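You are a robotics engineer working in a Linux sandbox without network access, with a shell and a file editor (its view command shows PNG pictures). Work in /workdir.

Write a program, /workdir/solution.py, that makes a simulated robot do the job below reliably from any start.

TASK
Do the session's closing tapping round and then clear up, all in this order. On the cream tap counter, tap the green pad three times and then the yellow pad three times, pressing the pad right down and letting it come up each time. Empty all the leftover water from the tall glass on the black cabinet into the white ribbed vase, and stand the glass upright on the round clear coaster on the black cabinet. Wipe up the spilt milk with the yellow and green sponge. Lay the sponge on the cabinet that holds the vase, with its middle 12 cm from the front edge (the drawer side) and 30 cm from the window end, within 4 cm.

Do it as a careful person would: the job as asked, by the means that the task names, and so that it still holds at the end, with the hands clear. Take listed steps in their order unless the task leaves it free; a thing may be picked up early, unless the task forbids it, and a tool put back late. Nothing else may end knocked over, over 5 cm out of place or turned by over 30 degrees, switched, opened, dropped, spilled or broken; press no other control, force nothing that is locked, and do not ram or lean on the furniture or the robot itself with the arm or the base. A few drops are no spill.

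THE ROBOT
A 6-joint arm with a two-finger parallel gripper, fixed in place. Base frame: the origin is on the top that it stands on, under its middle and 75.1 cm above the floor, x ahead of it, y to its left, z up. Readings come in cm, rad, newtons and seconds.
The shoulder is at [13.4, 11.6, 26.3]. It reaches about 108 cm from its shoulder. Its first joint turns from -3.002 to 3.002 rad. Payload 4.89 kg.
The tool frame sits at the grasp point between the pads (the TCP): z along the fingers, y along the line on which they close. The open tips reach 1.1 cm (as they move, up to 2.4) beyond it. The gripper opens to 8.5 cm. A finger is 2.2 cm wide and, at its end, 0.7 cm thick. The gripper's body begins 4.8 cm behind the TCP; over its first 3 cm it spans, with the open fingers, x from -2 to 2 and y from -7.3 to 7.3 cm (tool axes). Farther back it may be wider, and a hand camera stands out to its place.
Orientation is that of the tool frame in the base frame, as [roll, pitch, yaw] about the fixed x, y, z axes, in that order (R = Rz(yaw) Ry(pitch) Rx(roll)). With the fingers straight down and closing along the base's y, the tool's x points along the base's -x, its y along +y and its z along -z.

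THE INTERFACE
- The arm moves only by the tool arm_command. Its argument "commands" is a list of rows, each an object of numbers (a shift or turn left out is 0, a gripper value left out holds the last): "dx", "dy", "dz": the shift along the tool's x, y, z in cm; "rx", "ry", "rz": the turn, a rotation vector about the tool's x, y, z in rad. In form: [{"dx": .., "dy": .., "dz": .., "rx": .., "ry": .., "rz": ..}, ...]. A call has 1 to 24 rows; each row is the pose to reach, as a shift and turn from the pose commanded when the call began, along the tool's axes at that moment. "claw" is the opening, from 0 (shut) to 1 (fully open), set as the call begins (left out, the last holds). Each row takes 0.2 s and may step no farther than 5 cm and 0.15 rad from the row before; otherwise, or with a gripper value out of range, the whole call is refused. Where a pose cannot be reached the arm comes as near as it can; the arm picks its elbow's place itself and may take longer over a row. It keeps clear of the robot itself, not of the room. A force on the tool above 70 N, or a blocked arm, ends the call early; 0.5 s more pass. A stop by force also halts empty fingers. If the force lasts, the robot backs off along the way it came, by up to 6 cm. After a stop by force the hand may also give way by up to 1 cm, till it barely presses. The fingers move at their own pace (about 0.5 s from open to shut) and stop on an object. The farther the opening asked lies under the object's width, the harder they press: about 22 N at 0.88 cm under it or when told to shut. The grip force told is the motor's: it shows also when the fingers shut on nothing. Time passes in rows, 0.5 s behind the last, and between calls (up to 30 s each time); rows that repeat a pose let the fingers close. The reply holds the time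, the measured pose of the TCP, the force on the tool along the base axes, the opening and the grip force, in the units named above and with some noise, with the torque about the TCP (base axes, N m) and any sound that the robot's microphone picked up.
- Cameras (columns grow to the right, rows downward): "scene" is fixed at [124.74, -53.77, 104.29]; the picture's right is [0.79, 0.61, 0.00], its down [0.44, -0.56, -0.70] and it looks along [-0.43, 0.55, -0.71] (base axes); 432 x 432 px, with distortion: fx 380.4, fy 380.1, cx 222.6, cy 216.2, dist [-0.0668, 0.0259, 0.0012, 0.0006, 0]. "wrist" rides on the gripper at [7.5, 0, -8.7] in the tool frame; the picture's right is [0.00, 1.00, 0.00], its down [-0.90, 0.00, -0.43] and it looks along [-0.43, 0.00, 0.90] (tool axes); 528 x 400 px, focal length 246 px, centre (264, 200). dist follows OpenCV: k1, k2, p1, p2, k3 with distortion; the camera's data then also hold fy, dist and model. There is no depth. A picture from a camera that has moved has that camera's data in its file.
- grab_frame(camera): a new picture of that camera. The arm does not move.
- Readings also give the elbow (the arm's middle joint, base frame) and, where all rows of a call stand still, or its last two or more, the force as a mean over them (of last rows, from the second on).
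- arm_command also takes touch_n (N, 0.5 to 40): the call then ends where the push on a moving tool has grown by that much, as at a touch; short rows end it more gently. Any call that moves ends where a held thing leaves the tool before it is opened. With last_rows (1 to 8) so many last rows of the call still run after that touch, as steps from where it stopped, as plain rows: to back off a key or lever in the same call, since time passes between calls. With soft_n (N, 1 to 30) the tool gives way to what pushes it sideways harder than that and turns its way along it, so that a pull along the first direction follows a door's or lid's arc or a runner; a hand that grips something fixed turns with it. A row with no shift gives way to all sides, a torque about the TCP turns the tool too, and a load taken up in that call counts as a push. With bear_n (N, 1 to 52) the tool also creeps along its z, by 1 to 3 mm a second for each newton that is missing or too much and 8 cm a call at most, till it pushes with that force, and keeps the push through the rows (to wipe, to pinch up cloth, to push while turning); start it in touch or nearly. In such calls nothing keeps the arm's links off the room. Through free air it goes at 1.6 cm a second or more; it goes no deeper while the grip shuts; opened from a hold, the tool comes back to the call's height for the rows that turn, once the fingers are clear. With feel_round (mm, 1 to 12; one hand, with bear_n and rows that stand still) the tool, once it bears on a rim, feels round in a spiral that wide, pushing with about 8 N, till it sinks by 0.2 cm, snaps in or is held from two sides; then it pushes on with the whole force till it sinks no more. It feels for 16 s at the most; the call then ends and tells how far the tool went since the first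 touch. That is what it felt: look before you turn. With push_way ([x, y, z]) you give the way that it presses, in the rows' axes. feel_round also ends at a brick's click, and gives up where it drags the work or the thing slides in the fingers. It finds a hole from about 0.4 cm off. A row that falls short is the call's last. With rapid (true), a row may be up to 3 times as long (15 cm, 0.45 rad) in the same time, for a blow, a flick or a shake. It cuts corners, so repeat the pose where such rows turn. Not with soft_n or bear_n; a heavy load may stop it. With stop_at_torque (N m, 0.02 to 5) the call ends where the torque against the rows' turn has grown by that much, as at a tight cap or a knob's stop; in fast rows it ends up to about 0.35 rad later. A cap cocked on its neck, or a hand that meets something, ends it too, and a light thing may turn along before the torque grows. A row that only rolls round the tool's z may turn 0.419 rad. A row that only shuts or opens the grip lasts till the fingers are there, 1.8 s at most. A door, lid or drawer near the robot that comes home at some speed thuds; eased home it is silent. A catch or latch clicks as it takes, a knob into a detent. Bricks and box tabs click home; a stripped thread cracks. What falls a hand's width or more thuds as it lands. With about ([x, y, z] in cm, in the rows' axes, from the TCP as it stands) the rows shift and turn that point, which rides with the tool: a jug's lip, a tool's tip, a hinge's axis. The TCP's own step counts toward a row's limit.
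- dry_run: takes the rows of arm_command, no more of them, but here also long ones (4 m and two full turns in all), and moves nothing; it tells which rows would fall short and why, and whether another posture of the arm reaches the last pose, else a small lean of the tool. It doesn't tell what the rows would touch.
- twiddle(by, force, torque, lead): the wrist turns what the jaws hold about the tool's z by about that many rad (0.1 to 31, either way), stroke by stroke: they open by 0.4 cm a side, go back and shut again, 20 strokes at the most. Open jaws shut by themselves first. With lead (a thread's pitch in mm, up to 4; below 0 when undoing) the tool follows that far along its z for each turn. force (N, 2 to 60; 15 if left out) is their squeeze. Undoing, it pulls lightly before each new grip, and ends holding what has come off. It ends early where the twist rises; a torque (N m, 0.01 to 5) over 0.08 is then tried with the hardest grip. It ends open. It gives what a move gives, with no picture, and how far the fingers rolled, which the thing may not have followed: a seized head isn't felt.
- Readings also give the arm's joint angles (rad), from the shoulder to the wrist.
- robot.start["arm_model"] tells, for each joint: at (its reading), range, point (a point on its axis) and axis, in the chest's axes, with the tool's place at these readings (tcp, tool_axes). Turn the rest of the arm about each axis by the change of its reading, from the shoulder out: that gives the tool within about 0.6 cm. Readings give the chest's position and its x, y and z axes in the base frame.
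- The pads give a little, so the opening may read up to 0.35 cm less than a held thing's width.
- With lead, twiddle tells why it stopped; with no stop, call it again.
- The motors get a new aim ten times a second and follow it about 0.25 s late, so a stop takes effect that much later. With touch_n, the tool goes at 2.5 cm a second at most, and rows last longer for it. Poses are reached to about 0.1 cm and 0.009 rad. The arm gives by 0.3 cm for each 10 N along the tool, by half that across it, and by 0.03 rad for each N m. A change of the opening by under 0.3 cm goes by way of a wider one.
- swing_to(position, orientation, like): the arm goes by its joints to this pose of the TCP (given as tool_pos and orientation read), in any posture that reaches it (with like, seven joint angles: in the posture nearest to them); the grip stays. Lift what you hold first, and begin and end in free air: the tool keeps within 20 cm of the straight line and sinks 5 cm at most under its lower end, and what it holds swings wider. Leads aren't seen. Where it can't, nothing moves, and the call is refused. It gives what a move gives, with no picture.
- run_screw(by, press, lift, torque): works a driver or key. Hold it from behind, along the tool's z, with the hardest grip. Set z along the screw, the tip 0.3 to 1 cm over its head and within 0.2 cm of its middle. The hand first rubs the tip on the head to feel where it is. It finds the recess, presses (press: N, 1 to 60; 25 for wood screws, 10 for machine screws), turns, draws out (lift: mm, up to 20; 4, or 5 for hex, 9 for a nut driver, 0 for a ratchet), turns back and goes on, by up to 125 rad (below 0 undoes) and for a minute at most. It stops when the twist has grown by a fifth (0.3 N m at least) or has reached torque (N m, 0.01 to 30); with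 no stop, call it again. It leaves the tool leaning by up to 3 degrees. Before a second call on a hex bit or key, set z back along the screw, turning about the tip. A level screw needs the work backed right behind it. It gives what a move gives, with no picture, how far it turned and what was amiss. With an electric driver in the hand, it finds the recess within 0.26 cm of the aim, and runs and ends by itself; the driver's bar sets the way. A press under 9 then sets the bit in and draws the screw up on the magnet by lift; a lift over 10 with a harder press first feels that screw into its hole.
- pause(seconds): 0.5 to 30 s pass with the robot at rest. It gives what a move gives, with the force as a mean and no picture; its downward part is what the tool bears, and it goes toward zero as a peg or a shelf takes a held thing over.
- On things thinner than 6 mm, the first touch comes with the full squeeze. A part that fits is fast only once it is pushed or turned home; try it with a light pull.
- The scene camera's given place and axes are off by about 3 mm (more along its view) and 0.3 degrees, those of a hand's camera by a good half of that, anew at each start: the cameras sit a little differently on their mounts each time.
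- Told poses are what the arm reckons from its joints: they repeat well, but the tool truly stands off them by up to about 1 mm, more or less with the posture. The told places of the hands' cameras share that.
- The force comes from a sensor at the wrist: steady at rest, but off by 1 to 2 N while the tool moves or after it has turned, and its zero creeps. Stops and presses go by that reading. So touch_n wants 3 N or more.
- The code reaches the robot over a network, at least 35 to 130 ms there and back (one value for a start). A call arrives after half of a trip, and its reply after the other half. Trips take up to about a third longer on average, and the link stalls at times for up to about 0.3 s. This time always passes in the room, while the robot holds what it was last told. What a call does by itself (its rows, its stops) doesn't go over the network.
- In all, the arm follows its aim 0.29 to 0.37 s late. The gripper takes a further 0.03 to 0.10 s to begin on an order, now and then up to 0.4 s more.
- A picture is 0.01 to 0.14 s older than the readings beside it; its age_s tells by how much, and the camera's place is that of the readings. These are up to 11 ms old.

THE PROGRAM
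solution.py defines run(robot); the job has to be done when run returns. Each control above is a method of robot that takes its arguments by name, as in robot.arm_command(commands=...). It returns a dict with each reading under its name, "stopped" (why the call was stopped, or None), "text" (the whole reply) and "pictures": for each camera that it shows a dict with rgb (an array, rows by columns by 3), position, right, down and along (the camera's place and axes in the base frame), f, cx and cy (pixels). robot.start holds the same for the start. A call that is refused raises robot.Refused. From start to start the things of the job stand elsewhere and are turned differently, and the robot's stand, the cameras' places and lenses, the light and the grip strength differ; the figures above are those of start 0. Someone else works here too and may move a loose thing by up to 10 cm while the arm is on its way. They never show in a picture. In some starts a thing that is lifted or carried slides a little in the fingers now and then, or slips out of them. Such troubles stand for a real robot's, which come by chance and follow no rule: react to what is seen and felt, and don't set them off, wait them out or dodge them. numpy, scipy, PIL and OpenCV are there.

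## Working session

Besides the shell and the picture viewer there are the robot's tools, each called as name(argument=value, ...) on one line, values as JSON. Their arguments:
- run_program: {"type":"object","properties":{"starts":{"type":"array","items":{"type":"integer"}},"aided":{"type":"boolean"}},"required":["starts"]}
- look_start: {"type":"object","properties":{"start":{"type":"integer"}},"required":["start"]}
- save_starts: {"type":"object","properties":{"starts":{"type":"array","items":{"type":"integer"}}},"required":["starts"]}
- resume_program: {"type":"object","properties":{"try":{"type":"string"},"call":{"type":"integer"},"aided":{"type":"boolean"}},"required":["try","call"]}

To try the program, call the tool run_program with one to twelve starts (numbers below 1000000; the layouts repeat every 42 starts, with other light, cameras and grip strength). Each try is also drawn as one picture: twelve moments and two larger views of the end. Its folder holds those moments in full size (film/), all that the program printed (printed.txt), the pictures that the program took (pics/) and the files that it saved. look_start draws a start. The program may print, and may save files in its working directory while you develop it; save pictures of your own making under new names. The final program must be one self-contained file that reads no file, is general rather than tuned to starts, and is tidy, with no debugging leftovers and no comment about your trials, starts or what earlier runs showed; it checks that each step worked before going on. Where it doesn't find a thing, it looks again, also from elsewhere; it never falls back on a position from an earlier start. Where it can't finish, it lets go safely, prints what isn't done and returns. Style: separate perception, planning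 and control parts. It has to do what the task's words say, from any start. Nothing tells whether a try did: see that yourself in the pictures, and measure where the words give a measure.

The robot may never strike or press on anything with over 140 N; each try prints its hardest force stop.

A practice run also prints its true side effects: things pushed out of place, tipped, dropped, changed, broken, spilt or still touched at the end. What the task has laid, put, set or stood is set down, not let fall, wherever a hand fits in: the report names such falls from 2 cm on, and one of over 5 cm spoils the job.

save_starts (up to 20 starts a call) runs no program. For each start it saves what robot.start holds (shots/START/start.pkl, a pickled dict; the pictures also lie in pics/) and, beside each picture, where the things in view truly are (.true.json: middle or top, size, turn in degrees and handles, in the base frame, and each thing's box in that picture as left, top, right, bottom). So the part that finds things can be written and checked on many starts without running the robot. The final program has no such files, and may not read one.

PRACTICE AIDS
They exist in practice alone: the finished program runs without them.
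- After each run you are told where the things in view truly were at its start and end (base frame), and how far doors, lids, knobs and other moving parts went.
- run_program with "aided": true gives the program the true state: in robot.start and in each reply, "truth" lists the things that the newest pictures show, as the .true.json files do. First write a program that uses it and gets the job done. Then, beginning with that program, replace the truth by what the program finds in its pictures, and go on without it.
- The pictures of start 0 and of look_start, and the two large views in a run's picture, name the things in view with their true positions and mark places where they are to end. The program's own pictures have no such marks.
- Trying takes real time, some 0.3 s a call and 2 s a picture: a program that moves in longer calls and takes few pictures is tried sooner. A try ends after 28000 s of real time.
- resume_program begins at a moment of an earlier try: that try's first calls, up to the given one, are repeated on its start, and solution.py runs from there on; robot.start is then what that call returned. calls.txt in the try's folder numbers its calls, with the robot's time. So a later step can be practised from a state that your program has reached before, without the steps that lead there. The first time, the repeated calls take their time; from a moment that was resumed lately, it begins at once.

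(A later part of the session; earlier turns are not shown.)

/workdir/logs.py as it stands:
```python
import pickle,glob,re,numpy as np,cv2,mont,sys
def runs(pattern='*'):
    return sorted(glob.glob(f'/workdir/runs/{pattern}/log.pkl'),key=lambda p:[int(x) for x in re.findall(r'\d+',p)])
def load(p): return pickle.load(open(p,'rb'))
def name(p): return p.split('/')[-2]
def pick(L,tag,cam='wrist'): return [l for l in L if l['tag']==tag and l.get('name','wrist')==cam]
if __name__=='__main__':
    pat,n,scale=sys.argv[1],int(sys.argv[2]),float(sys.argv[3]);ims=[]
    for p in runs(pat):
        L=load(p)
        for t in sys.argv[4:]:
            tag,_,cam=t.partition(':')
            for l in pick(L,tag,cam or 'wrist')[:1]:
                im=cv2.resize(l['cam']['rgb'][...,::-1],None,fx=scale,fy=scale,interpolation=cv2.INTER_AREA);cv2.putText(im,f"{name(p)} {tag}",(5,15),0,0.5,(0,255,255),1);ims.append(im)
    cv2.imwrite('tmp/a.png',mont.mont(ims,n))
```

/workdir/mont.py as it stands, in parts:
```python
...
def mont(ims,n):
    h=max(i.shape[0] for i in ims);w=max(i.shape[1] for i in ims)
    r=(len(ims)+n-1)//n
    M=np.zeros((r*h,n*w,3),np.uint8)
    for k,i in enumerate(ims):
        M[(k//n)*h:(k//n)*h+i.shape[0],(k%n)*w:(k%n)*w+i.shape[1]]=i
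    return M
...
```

run_program(starts=[526533,750857,142866,792397,345688,20567,300792,564259,387188,253125,538518,222176])

```text
start 526533: the program ran to its end; ended at 256 s after 140 calls; force stops 0; side effects: none; picture: runs/041_start526533/film.png
truly, at the start (base frame, cm): green tapping pad middle [40.7, -4.0, 3.9], slid to -0.0 (shut 0.0, open 0.6); yellow tapping pad middle [47.7, -4.0, 4.1], slid to -0.0 (shut 0.0, open 0.6); tall glass middle [62.0, 29.3, 7.9], turned -161.0 degrees; ribbed vase middle [98.7, 19.5, 13.6], turned -174.0 degrees; glass coaster middle [49.5, 27.9, 0.5], turned 56.0 degrees; sponge middle [99.3, -3.4, 1.6]; right cabinet top top [82.9, 13.0, 0.0], turned 0.0 degrees
truly, at the end (base frame, cm): tall glass middle [49.2, 27.9, 8.4], turned -161.0 degrees; ribbed vase middle [98.7, 19.5, 13.6], turned -174.0 degrees; sponge middle [99.0, -1.0, 1.6]; right cabinet top top [82.9, 13.0, 0.0], turned 0.0 degrees; red tapping pad middle [54.7, -4.0, 4.2], slid to -0.0 (shut 0.0, open 0.6)
truly, parts that move: green tapping pad slides from 0 (shut) to 6 (open) mm: -0 at the start, -0 to 6 on the way, -0 at the end; yellow tapping pad slides from 0 (shut) to 6 (open) mm: -0 at the start, -0 to 6 on the way, -0 at the end; red tapping pad slides from 0 (shut) to 6 (open) mm: -0 at the start, -0 to -0 on the way, -0 at the end; zero button slides from 0 (shut) to 6 (open) mm: -0 at the start, -0 to -0 on the way, -0 at the end; counter pointer turns from 0 (shut) to 243 (open) degrees: 0.1 at the start, 0.1 to 72.9 on the way, 72.9 at the end; right cabinet upper drawer slides from 0 (shut) to 400 (open) mm: 0 at the start, 0 to 0 on the way, 0 at the end
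  glass grip h 9.5 pitch 24
  poured 3.10 N
  rest glass 0.6;  rest sponge 0.7;  tare -0.0 gap 3.76 sq 9.0 firm True
  milk left None log 43
  rest sponge 0.8;  tare 0.4 gap 3.76 sq 8.2 firm True
The job is done.

start 750857: the program ran to its end; ended at 242 s after 136 calls; force stops 0; side effects: none; picture: runs/041_start750857/film.png
truly, at the start (base frame, cm): green tapping pad middle [43.2, -4.0, 4.2], slid to -0.0 (shut 0.0, open 0.6); yellow tapping pad middle [50.2, -4.0, 4.3], slid to -0.0 (shut 0.0, open 0.6); tall glass middle [71.7, -1.6, 7.9], turned -87.0 degrees; ribbed vase middle [100.2, 17.3, 13.6], turned -97.0 degrees; glass coaster middle [44.1, 25.6, 0.5], turned -164.0 degrees; sponge middle [104.2, -2.0, 1.6]; right cabinet top top [82.9, 13.0, 0.0], turned 0.0 degrees
truly, at the end (base frame, cm): yellow tapping pad middle [50.2, -4.0, 4.3], slid to -0.0 (shut 0.0, open 0.6); tall glass middle [43.5, 25.6, 8.4], turned -60.0 degrees; ribbed vase middle [100.2, 17.3, 13.6], turned -97.0 degrees; sponge middle [98.2, -0.6, 1.6]; right cabinet top top [82.9, 13.0, 0.0], turned 0.0 degrees
truly, parts that move: green tapping pad slides from 0 (shut) to 6 (open) mm: -0 at the start, -0 to 6 on the way, -0 at the end; yellow tapping pad slides from 0 (shut) to 6 (open) mm: -0 at the start, -0 to 6 on the way, -0 at the end; zero button slides from 0 (shut) to 6 (open) mm: -0 at the start, -0 to -0 on the way, -0 at the end; red tapping pad slides from 0 (shut) to 6 (open) mm: -0 at the start, -0 to -0 on the way, -0 at the end; counter pointer turns from 0 (shut) to 243 (open) degrees: 0 at the start, 0 to 72.9 on the way, 72.9 at the end; right cabinet upper drawer slides from 0 (shut) to 400 (open) mm: 0 at the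 start, 0 to 0 on the way, 0 at the end
  glass grip h 9.5 pitch 24
  poured 3.30 N
  rest glass 0.6;  rest sponge 0.8;  tare -0.8 gap 3.76 sq 8.1 firm True
  rest sponge 0.8;  tare 0.2 gap 3.76 sq 8.7 firm True
The job is done.

start 142866: the program ran to its end; ended at 248 s after 136 calls; force stops 0; side effects: none; picture: runs/041_start142866/film.png
truly, at the start (base frame, cm): green tapping pad middle [35.8, -4.0, 3.9], slid to -0.0 (shut 0.0, open 0.6); yellow tapping pad middle [42.8, -4.0, 4.1], slid to -0.0 (shut 0.0, open 0.6); tall glass middle [62.0, 26.7, 7.9], turned 103.0 degrees; ribbed vase middle [94.4, 17.9, 13.6], turned 0.0 degrees; glass coaster middle [48.1, 26.5, 0.5], turned -23.0 degrees; sponge middle [95.5, -2.1, 1.6]; right cabinet top top [77.9, 13.0, 0.0], turned 0.0 degrees
truly, at the end (base frame, cm): yellow tapping pad middle [42.8, -4.0, 4.1], slid to -0.0 (shut 0.0, open 0.6); tall glass middle [47.8, 26.4, 8.4], turned 119.0 degrees; ribbed vase middle [94.4, 17.9, 13.6], turned 0.0 degrees; sponge middle [93.6, -0.6, 1.6]; right cabinet top top [77.9, 13.0, 0.0], turned 0.0 degrees
truly, parts that move: green tapping pad slides from 0 (shut) to 6 (open) mm: -0 at the start, -0 to 6 on the way, -0 at the end; yellow tapping pad slides from 0 (shut) to 6 (open) mm: -0 at the start, -0 to 6 on the way, -0 at the end; zero button slides from 0 (shut) to 6 (open) mm: -0 at the start, -0 to -0 on the way, -0 at the end; red tapping pad slides from 0 (shut) to 6 (open) mm: -0 at the start, -0 to -0 on the way, -0 at the end; counter pointer turns from 0 (shut) to 243 (open) degrees: 0.1 at the start, 0.1 to 72.9 on the way, 72.9 at the end; right cabinet upper drawer slides from 0 (shut) to 400 (open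) mm: 0 at the start, 0 to 0 on the way, 0 at the end
  glass grip h 9.5 pitch 24
  poured 3.10 N
  rest glass 0.5;  rest sponge 0.8;  tare -0.3 gap 3.74 sq 9.0 firm True
  rest sponge 0.7;  tare -0.4 gap 3.74 sq 8.8 firm True
The job is done.

start 792397: the program ran to its end; ended at 249 s after 139 calls; force stops 0; side effects: none; picture: runs/041_start792397/film.png
truly, at the start (base frame, cm): green tapping pad middle [21.2, -33.9, 4.3], slid to -0.0 (shut 0.0, open 0.6); yellow tapping pad middle [26.2, -38.9, 4.3], slid to -0.0 (shut 0.0, open 0.6); tall glass middle [61.8, -48.9, 7.9], turned -165.0 degrees; ribbed vase middle [78.0, -59.7, 13.6], turned -45.0 degrees; glass coaster middle [47.1, -10.7, 0.5], turned -16.0 degrees; sponge middle [61.5, -72.9, 1.6]; right cabinet top top [60.8, -49.4, 0.0], turned -45.0 degrees
truly, at the end (base frame, cm): yellow tapping pad middle [26.2, -38.9, 4.3], slid to -0.0 (shut 0.0, open 0.6); tall glass middle [47.0, -11.0, 8.4], turned -115.0 degrees; ribbed vase middle [78.0, -59.7, 13.6], turned -45.0 degrees; sponge middle [62.8, -70.6, 1.6]; right cabinet top top [60.8, -49.4, 0.0], turned -45.0 degrees; red tapping pad middle [31.1, -43.8, 4.3], slid to -0.0 (shut 0.0, open 0.6); zero button middle [34.7, -37.8, 4.2], slid to -0.0 (shut 0.0, open 0.6)
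truly, parts that move: green tapping pad slides from 0 (shut) to 6 (open) mm: -0 at the start, -0 to 6 on the way, -0 at the end; yellow tapping pad slides from 0 (shut) to 6 (open) mm: -0 at the start, -0 to 6 on the way, -0 at the end; zero button slides from 0 (shut) to 6 (open) mm: -0 at the start, -0 to -0 on the way, -0 at the end; red tapping pad slides from 0 (shut) to 6 (open) mm: -0 at the start, -0 to -0 on the way, -0 at the end; counter pointer turns from 0 (shut) to 243 (open) degrees: 0 at the start, 0 to 72.9 on the way, 72.9 at the end; right cabinet upper drawer slides from 0 (shut) to 400 (open) mm: 0 at the start, 0 to 0 on the way, 0 at the end
  glass grip h 9.5 pitch 24
  poured 3.10 N
  rest glass 0.4;  rest sponge 0.6;  tare -0.4 gap 3.84 sq 8.3 firm True
  milk left None log 43
  rest sponge 0.7;  tare 0.5 gap 3.8 sq 8.2 firm True
The job is done.

start 345688: the program ran to its end; ended at 231 s after 135 calls; force stops 0; side effects: none; picture: runs/041_start345688/film.png
truly, at the start (base frame, cm): green tapping pad middle [44.2, -4.0, 4.3], slid to -0.0 (shut 0.0, open 0.6); yellow tapping pad middle [51.2, -4.0, 4.3], slid to -0.0 (shut 0.0, open 0.6); tall glass middle [72.1, 27.3, 7.9], turned 110.0 degrees; ribbed vase middle [102.6, 17.9, 13.6], turned 0.0 degrees; glass coaster middle [60.0, 25.1, 0.5], turned -141.0 degrees; sponge middle [102.6, -3.6, 1.6]; right cabinet top top [82.9, 13.0, 0.0], turned 0.0 degrees
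truly, at the end (base frame, cm): green tapping pad middle [44.2, -4.0, 4.3], slid to -0.0 (shut 0.0, open 0.6); yellow tapping pad middle [51.2, -4.0, 4.3], slid to -0.0 (shut 0.0, open 0.6); tall glass middle [59.6, 25.1, 8.4], turned 121.0 degrees; ribbed vase middle [102.6, 17.9, 13.6], turned 0.0 degrees; sponge middle [98.8, -0.4, 1.6]; right cabinet top top [82.9, 13.0, 0.0], turned 0.0 degrees; red tapping pad middle [58.2, -4.0, 4.3], slid to -0.0 (shut 0.0, open 0.6)
truly, parts that move: green tapping pad slides from 0 (shut) to 6 (open) mm: -0 at the start, -0 to 6 on the way, -0 at the end; yellow tapping pad slides from 0 (shut) to 6 (open) mm: -0 at the start, -0 to 6 on the way, -0 at the end; red tapping pad slides from 0 (shut) to 6 (open) mm: -0 at the start, -0 to -0 on the way, -0 at the end; zero button slides from 0 (shut) to 6 (open) mm: -0 at the start, -0 to -0 on the way, -0 at the end; counter pointer turns from 0 (shut) to 243 (open) degrees: 0 at the start, 0 to 72.9 on the way, 72.9 at the end; right cabinet upper drawer slides from 0 (shut) to 400 (open) mm: 0 at the start, 0 to 0 on the way, 0 at the end
  glass grip h 9.5 pitch 24
  poured 3.10 N
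  rest glass 0.5;  rest sponge 0.6;  tare -0.2 gap 3.86 sq 8.4 firm True
  rest sponge 0.6;  tare 0.5 gap 3.86 sq 8.2 firm True
The job is done.

start 20567: the program ran to its end; ended at 248 s after 139 calls; force stops 0; side effects: none; picture: runs/041_start20567/film.png
truly, at the start (base frame, cm): green tapping pad middle [48.2, -4.0, 4.3], slid to -0.0 (shut 0.0, open 0.6); yellow tapping pad middle [55.2, -4.0, 4.3], slid to -0.0 (shut 0.0, open 0.6); tall glass middle [68.8, 31.4, 7.9], turned -166.0 degrees; ribbed vase middle [108.3, 16.6, 13.6], turned -90.0 degrees; glass coaster middle [52.2, 28.5, 0.5], turned 92.0 degrees; sponge middle [106.5, 0.0, 1.6]; right cabinet top top [77.9, 13.0, 0.0], turned 0.0 degrees
truly, at the end (base frame, cm): green tapping pad middle [48.2, -4.0, 4.3], slid to -0.0 (shut 0.0, open 0.6); yellow tapping pad middle [55.2, -4.0, 4.3], slid to -0.0 (shut 0.0, open 0.6); tall glass middle [52.2, 28.7, 8.4], turned -146.0 degrees; ribbed vase middle [108.3, 16.6, 13.6], turned -90.0 degrees; glass coaster middle [52.2, 28.5, 0.5], turned 93.0 degrees; sponge middle [93.8, -0.2, 1.6]; right cabinet top top [77.9, 13.0, 0.0], turned 0.0 degrees; red tapping pad middle [62.2, -4.0, 4.3], slid to -0.0 (shut 0.0, open 0.6); zero button middle [60.5, 2.8, 4.2], slid to -0.0 (shut 0.0, open 0.6); tap counter middle [55.2, 0.0, 1.8], turned 0.0 degrees
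truly, parts that move: green tapping pad slides from 0 (shut) to 6 (open) mm: -0 at the start, -0 to 6 on the way, -0 at the end; yellow tapping pad slides from 0 (shut) to 6 (open) mm: -0 at the start, -0 to 6 on the way, -0 at the end; zero button slides from 0 (shut) to 6 (open) mm: -0 at the start, -0 to -0 on the way, -0 at the end; red tapping pad slides from 0 (shut) to 6 (open) mm: -0 at the start, -0 to -0 on the way, -0 at the end; counter pointer turns from 0 (shut) to 243 (open) degrees: 0 at the start, 0 to 72.9 on the way, 72.9 at the end; right cabinet upper drawer slides from 0 (shut) to 400 (open) mm: 0 at the start, 0 to 0 on the way, 0 at the end
  glass grip h 9.6 pitch 18
  poured 2.40 N
  rest glass 0.5;  rest sponge 0.7;  tare -3.4 gap 3.84 sq 7.6 firm True
  rest sponge 0.5;  tare 2.9 gap 3.81 sq 7.4 firm True
The job is done.

start 300792: the program ran to its end; ended at 243 s after 137 calls; force stops 0; side effects: none; picture: runs/041_start300792/film.png
truly, at the start (base frame, cm): green tapping pad middle [42.3, -4.0, 4.1], slid to -0.0 (shut 0.0, open 0.6); yellow tapping pad middle [49.3, -4.0, 4.2], slid to -0.0 (shut 0.0, open 0.6); tall glass middle [71.9, 25.0, 7.9], turned 38.0 degrees; ribbed vase middle [106.2, 18.1, 13.6], turned 85.0 degrees; glass coaster middle [49.6, 19.0, 0.5], turned -112.0 degrees; sponge middle [103.0, -4.0, 1.6]; right cabinet top top [82.9, 13.0, 0.0], turned 0.0 degrees
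truly, at the end (base frame, cm): green tapping pad middle [42.3, -4.0, 4.1], slid to -0.0 (shut 0.0, open 0.6); yellow tapping pad middle [49.3, -4.0, 4.2], slid to -0.0 (shut 0.0, open 0.6); tall glass middle [49.4, 19.0, 8.4], turned 58.0 degrees; ribbed vase middle [106.2, 18.1, 13.6], turned 85.0 degrees; glass coaster middle [49.6, 19.0, 0.5], turned -111.0 degrees; sponge middle [98.6, -0.2, 1.6]; right cabinet top top [82.9, 13.0, 0.0], turned 0.0 degrees; red tapping pad middle [56.3, -4.0, 4.2], slid to -0.0 (shut 0.0, open 0.6); zero button middle [54.6, 2.8, 4.2], slid to -0.0 (shut 0.0, open 0.6)
truly, parts that move: green tapping pad slides from 0 (shut) to 6 (open) mm: -0 at the start, -0 to 6 on the way, -0 at the end; yellow tapping pad slides from 0 (shut) to 6 (open) mm: -0 at the start, -0 to 6 on the way, -0 at the end; zero button slides from 0 (shut) to 6 (open) mm: -0 at the start, -0 to -0 on the way, -0 at the end; red tapping pad slides from 0 (shut) to 6 (open) mm: -0 at the start, -0 to -0 on the way, -0 at the end; counter pointer turns from 0 (shut) to 243 (open) degrees: 0 at the start, 0 to 72.9 on the way, 72.9 at the end; right cabinet upper drawer slides from 0 (shut) to 400 (open) mm: 0 at the start, 0 to 0 on the way, 0 at the end
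  glass grip h 9.6 pitch 24
  poured 2.40 N
  rest glass 0.5;  rest sponge 0.6;  tare -1.0 gap 3.76 sq 8.3 firm True
  milk left None log 43
  rest sponge 0.6;  tare 0.5 gap 3.76 sq 8.1 firm True
The job is done.

start 564259: the program ran to its end; ended at 263 s after 138 calls; force stops 0; side effects: none; picture: runs/041_start564259/film.png
truly, at the start (base frame, cm): green tapping pad middle [41.1, -9.0, 4.3], slid to -0.0 (shut 0.0, open 0.6); yellow tapping pad middle [48.1, -9.0, 4.3], slid to -0.0 (shut 0.0, open 0.6); tall glass middle [73.4, 22.9, 7.9], turned 20.0 degrees; ribbed vase middle [99.6, 12.9, 13.6], turned 0.0 degrees; glass coaster middle [41.4, 26.3, 0.5], turned -22.0 degrees; sponge middle [100.0, -8.6, 1.6]; right cabinet top top [77.9, 8.0, 0.0], turned 0.0 degrees
truly, at the end (base frame, cm): green tapping pad middle [41.1, -9.0, 4.3], slid to -0.0 (shut 0.0, open 0.6); yellow tapping pad middle [48.1, -9.0, 4.3], slid to -0.0 (shut 0.0, open 0.6); tall glass middle [42.0, 26.3, 8.4], turned 57.0 degrees; ribbed vase middle [99.6, 12.9, 13.6], turned 0.0 degrees; sponge middle [92.3, -5.7, 1.6]; right cabinet top top [77.9, 8.0, 0.0], turned 0.0 degrees; red tapping pad middle [55.1, -9.0, 4.3], slid to -0.0 (shut 0.0, open 0.6)
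truly, parts that move: green tapping pad slides from 0 (shut) to 6 (open) mm: -0 at the start, -0 to 6 on the way, -0 at the end; yellow tapping pad slides from 0 (shut) to 6 (open) mm: -0 at the start, -0 to 6 on the way, -0 at the end; zero button slides from 0 (shut) to 6 (open) mm: -0 at the start, -0 to -0 on the way, -0 at the end; red tapping pad slides from 0 (shut) to 6 (open) mm: -0 at the start, -0 to -0 on the way, -0 at the end; counter pointer turns from 0 (shut) to 243 (open) degrees: 0 at the start, 0 to 72.9 on the way, 72.9 at the end; right cabinet upper drawer slides from 0 (shut) to 400 (open) mm: 0 at the start, 0 to 0 on the way, 0 at the end
  glass grip h 9.5 pitch 18
  poured 2.90 N
  rest glass 0.5;  rest sponge 0.7;  tare -2.2 gap 3.82 sq 8.5 firm True
  rest sponge 0.6;  tare 0.2 gap 3.82 sq 8.4 firm True
The job is done.

start 387188: the program ran to its end; ended at 245 s after 139 calls; force stops 0; side effects: none; picture: runs/041_start387188/film.png
truly, at the start (base frame, cm): green tapping pad middle [41.6, -4.0, 4.0], slid to -0.0 (shut 0.0, open 0.6); yellow tapping pad middle [48.6, -4.0, 4.1], slid to -0.0 (shut 0.0, open 0.6); tall glass middle [67.6, 24.4, 7.9], turned 5.0 degrees; ribbed vase middle [103.3, 19.8, 13.6], turned 83.0 degrees; glass coaster middle [54.3, 30.0, 0.5], turned 69.0 degrees; sponge middle [99.5, 1.3, 1.6]; right cabinet top top [82.9, 13.0, 0.0], turned 0.0 degrees
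truly, at the end (base frame, cm): green tapping pad middle [41.6, -4.0, 4.0], slid to -0.0 (shut 0.0, open 0.6); yellow tapping pad middle [48.6, -4.0, 4.1], slid to -0.0 (shut 0.0, open 0.6); tall glass middle [54.0, 30.4, 8.4], turned 6.0 degrees; ribbed vase middle [103.3, 19.8, 13.6], turned 83.0 degrees; sponge middle [99.2, -0.7, 1.6]; right cabinet top top [82.9, 13.0, 0.0], turned 0.0 degrees
truly, parts that move: green tapping pad slides from 0 (shut) to 6 (open) mm: -0 at the start, -0 to 6 on the way, -0 at the end; yellow tapping pad slides from 0 (shut) to 6 (open) mm: -0 at the start, -0 to 6 on the way, -0 at the end; red tapping pad slides from 0 (shut) to 6 (open) mm: -0 at the start, -0 to -0 on the way, -0 at the end; zero button slides from 0 (shut) to 6 (open) mm: -0 at the start, -0 to -0 on the way, -0 at the end; counter pointer turns from 0 (shut) to 243 (open) degrees: 0 at the start, 0 to 72.9 on the way, 72.9 at the end; right cabinet upper drawer slides from 0 (shut) to 400 (open) mm: 0 at the start, 0 to 0 on the way, 0 at the end
  glass grip h 9.5 pitch 24
  poured 3.00 N
  rest glass 0.6;  rest sponge 0.6;  tare 0.2 gap 3.72 sq 9.0 firm True
  milk left None log 43
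  rest sponge 0.9;  tare 0.4 gap 3.72 sq 7.9 firm True
The job is done.

start 253125: the program ran to its end; ended at 244 s after 138 calls; force stops 0; side effects: none; picture: runs/041_start253125/film.png
truly, at the start (base frame, cm): green tapping pad middle [48.5, -4.0, 4.3], slid to -0.0 (shut 0.0, open 0.6); yellow tapping pad middle [55.5, -4.0, 4.3], slid to -0.0 (shut 0.0, open 0.6); tall glass middle [62.1, 15.9, 7.9], turned 138.0 degrees; ribbed vase middle [103.6, 18.2, 13.6], turned -90.0 degrees; glass coaster middle [75.2, 26.6, 0.5], turned -19.0 degrees; sponge middle [103.4, -0.6, 1.6]; right cabinet top top [87.9, 13.0, 0.0], turned 0.0 degrees
truly, at the end (base frame, cm): green tapping pad middle [48.5, -4.0, 4.3], slid to -0.0 (shut 0.0, open 0.6); yellow tapping pad middle [55.5, -4.0, 4.3], slid to -0.0 (shut 0.0, open 0.6); tall glass middle [74.8, 26.6, 8.4], turned 103.0 degrees; ribbed vase middle [103.6, 18.2, 13.6], turned -90.0 degrees; glass coaster middle [75.2, 26.6, 0.5], turned -19.0 degrees; sponge middle [103.1, -0.3, 1.6]; right cabinet top top [87.9, 13.0, 0.0], turned 0.0 degrees; red tapping pad middle [62.5, -4.0, 4.3], slid to -0.0 (shut 0.0, open 0.6); zero button middle [60.8, 2.8, 4.2], slid to -0.0 (shut 0.0, open 0.6)
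truly, parts that move: green tapping pad slides from 0 (shut) to 6 (open) mm: -0 at the start, -0 to 6 on the way, -0 at the end; yellow tapping pad slides from 0 (shut) to 6 (open) mm: -0 at the start, -0 to 6 on the way, -0 at the end; zero button slides from 0 (shut) to 6 (open) mm: -0 at the start, -0 to -0 on the way, -0 at the end; red tapping pad slides from 0 (shut) to 6 (open) mm: -0 at the start, -0 to -0 on the way, -0 at the end; counter pointer turns from 0 (shut) to 243 (open) degrees: 0 at the start, 0 to 72.9 on the way, 72.9 at the end; right cabinet upper drawer slides from 0 (shut) to 400 (open) mm: 0 at the start, 0 to 0 on the way, 0 at the end
  glass grip h 9.5 pitch 18
  poured 3.10 N
  rest glass 0.5;  rest sponge 0.6;  tare -1.6 gap 3.76 sq 9.0 firm True
  milk left None log 43
  rest sponge 0.6;  tare 1.2 gap 3.76 sq 8.1 firm True
The job is done.

start 538518: the program ran to its end; ended at 253 s after 140 calls; force stops 0; side effects: none; picture: runs/041_start538518/film.png
truly, at the start (base frame, cm): green tapping pad middle [42.5, -4.0, 4.3], slid to -0.0 (shut 0.0, open 0.6); yellow tapping pad middle [49.5, -4.0, 4.3], slid to -0.0 (shut 0.0, open 0.6); tall glass middle [62.2, 30.4, 7.9], turned 121.0 degrees; ribbed vase middle [101.0, 17.9, 13.6], turned 0.0 degrees; glass coaster middle [69.8, 14.9, 0.5], turned -44.0 degrees; sponge middle [106.0, -2.6, 1.6]; right cabinet top top [72.9, 13.0, 0.0], turned 0.0 degrees
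truly, at the end (base frame, cm): green tapping pad middle [42.5, -4.0, 4.3], slid to -0.0 (shut 0.0, open 0.6); yellow tapping pad middle [49.5, -4.0, 4.3], slid to -0.0 (shut 0.0, open 0.6); tall glass middle [69.4, 14.7, 8.4], turned 104.0 degrees; ribbed vase middle [101.0, 17.9, 13.6], turned 0.0 degrees; glass coaster middle [69.8, 14.9, 0.5], turned -44.0 degrees; sponge middle [87.8, -0.4, 1.6]; right cabinet top top [72.9, 13.0, 0.0], turned 0.0 degrees; red tapping pad middle [56.5, -4.0, 4.3], slid to -0.0 (shut 0.0, open 0.6); zero button middle [54.8, 2.8, 4.2], slid to -0.0 (shut 0.0, open 0.6); tap counter middle [49.5, 0.0, 1.8], turned 0.0 degrees
truly, parts that move: green tapping pad slides from 0 (shut) to 6 (open) mm: -0 at the start, -0 to 6 on the way, -0 at the end; yellow tapping pad slides from 0 (shut) to 6 (open) mm: -0 at the start, -0 to 6 on the way, -0 at the end; zero button slides from 0 (shut) to 6 (open) mm: -0 at the start, -0 to -0 on the way, -0 at the end; red tapping pad slides from 0 (shut) to 6 (open) mm: -0 at the start, -0 to -0 on the way, -0 at the end; counter pointer turns from 0 (shut) to 243 (open) degrees: 0 at the start, 0 to 72.9 on the way, 72.9 at the end; right cabinet upper drawer slides from 0 (shut) to 400 (open) mm: 0 at the start, 0 to 0 on the way, 0 at the end
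  glass grip h 9.6 pitch 24
  poured 3.30 N
  rest glass 0.5;  rest sponge 0.8;  tare 0.2 gap 3.71 sq 8.2 firm True
  milk left None log 43
  rest sponge 0.9;  tare 0.4 gap 3.67 sq 8.0 firm True
The job is done.

start 222176: the program ran to its end; ended at 264 s after 141 calls; force stops 0; side effects: none; picture: runs/041_start222176/film.png
truly, at the start (base frame, cm): green tapping pad middle [41.9, -4.0, 4.1], slid to -0.0 (shut 0.0, open 0.6); yellow tapping pad middle [48.9, -4.0, 4.2], slid to -0.0 (shut 0.0, open 0.6); tall glass middle [68.8, 7.0, 7.9], turned 25.0 degrees; ribbed vase middle [100.4, 17.9, 13.6], turned 0.0 degrees; glass coaster middle [52.5, 15.4, 0.5], turned -111.0 degrees; sponge middle [99.1, -0.7, 1.6]; right cabinet top top [82.9, 13.0, 0.0], turned 0.0 degrees
truly, at the end (base frame, cm): green tapping pad middle [41.9, -4.0, 4.1], slid to -0.0 (shut 0.0, open 0.6); yellow tapping pad middle [48.9, -4.0, 4.2], slid to -0.0 (shut 0.0, open 0.6); tall glass middle [52.5, 15.5, 8.4], turned 43.0 degrees; ribbed vase middle [100.4, 17.9, 13.6], turned 0.0 degrees; sponge middle [98.2, -0.6, 1.6]; right cabinet top top [82.9, 13.0, 0.0], turned 0.0 degrees; red tapping pad middle [55.9, -4.0, 4.2], slid to -0.0 (shut 0.0, open 0.6)
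truly, parts that move: green tapping pad slides from 0 (shut) to 6 (open) mm: -0 at the start, -0 to 6 on the way, -0 at the end; yellow tapping pad slides from 0 (shut) to 6 (open) mm: -0 at the start, -0 to 6 on the way, -0 at the end; zero button slides from 0 (shut) to 6 (open) mm: -0 at the start, -0 to -0 on the way, -0 at the end; red tapping pad slides from 0 (shut) to 6 (open) mm: -0 at the start, -0 to -0 on the way, -0 at the end; counter pointer turns from 0 (shut) to 243 (open) degrees: 0 at the start, 0 to 72.9 on the way, 72.9 at the end; right cabinet upper drawer slides from 0 (shut) to 400 (open) mm: 0 at the start, 0 to 0 on the way, 0 at the end
  glass grip h 9.5 pitch 24
  poured 2.60 N
  rest glass 0.5;  rest sponge 0.7;  tare 0.9 gap 3.8 sq 8.0 firm True
  milk left None log 43
  rest sponge 0.8;  tare -0.4 gap 3.8 sq 8.0 firm True
The job is done.
```

```bash
cd /workdir; cat > tmp/q.py <<'E'
import logs,cv2,mont,numpy as np,sys
ims=[]
for p in logs.runs(sys.argv[1]):
    L=logs.load(p);l=[x for x in L if x['tag']=='stand_glass' and x['name']=='wrist']
    if not l: continue
    im=l[-1]['cam']['rgb'][:,100:430,::-1];im=(255*(im/255.)**0.6).astype(np.uint8).copy();cv2.putText(im,logs.name(p),(5,15),0,0.5,(0,255,255),1);ims.append(im)
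cv2.imwrite('tmp/b.png',mont.mont(ims,6))
E
./py tmp/q.py '041*'; cat exp/milkshow.py; ./py exp/milkshow.py 'runs/04[01]*'
```

```text
from dev import *
import pickle,glob,sys,mont
ims=[]
for f in sum([sorted(glob.glob(p+'/log.pkl')) for p in sys.argv[1:]],[]):
    LOG=pickle.load(open(f,'rb'))
    for i,l in enumerate(LOG):
        if l['name']=='wrist' and l['tag'] in('wipe','lay_sponge/seek') :
            p=Picture(l['cam']);m=l['layout']['milk'];C=l['layout']['cabinet'];c=placed(inverse(C),m.mean(0))
            x,y=np.meshgrid(np.arange(-9,9,0.09),np.arange(9,-9,-0.09));px=p.project(placed(C,np.stack([x+c[0],y+c[1],0*x],-1)))
            im=cv2.remap(l['cam']['rgb'],px,None,cv2.INTER_LINEAR)[...,::-1];im=np.clip(im*(90/max(np.median(im),5)),0,255).astype(np.uint8).copy()
            cv2.putText(im,'%s %d'%(f[5:16],i),(3,12),0,0.4,(0,255,255),1);ims.append(im)
cv2.imwrite('tmp/a.png',mont.mont(ims,8))
```

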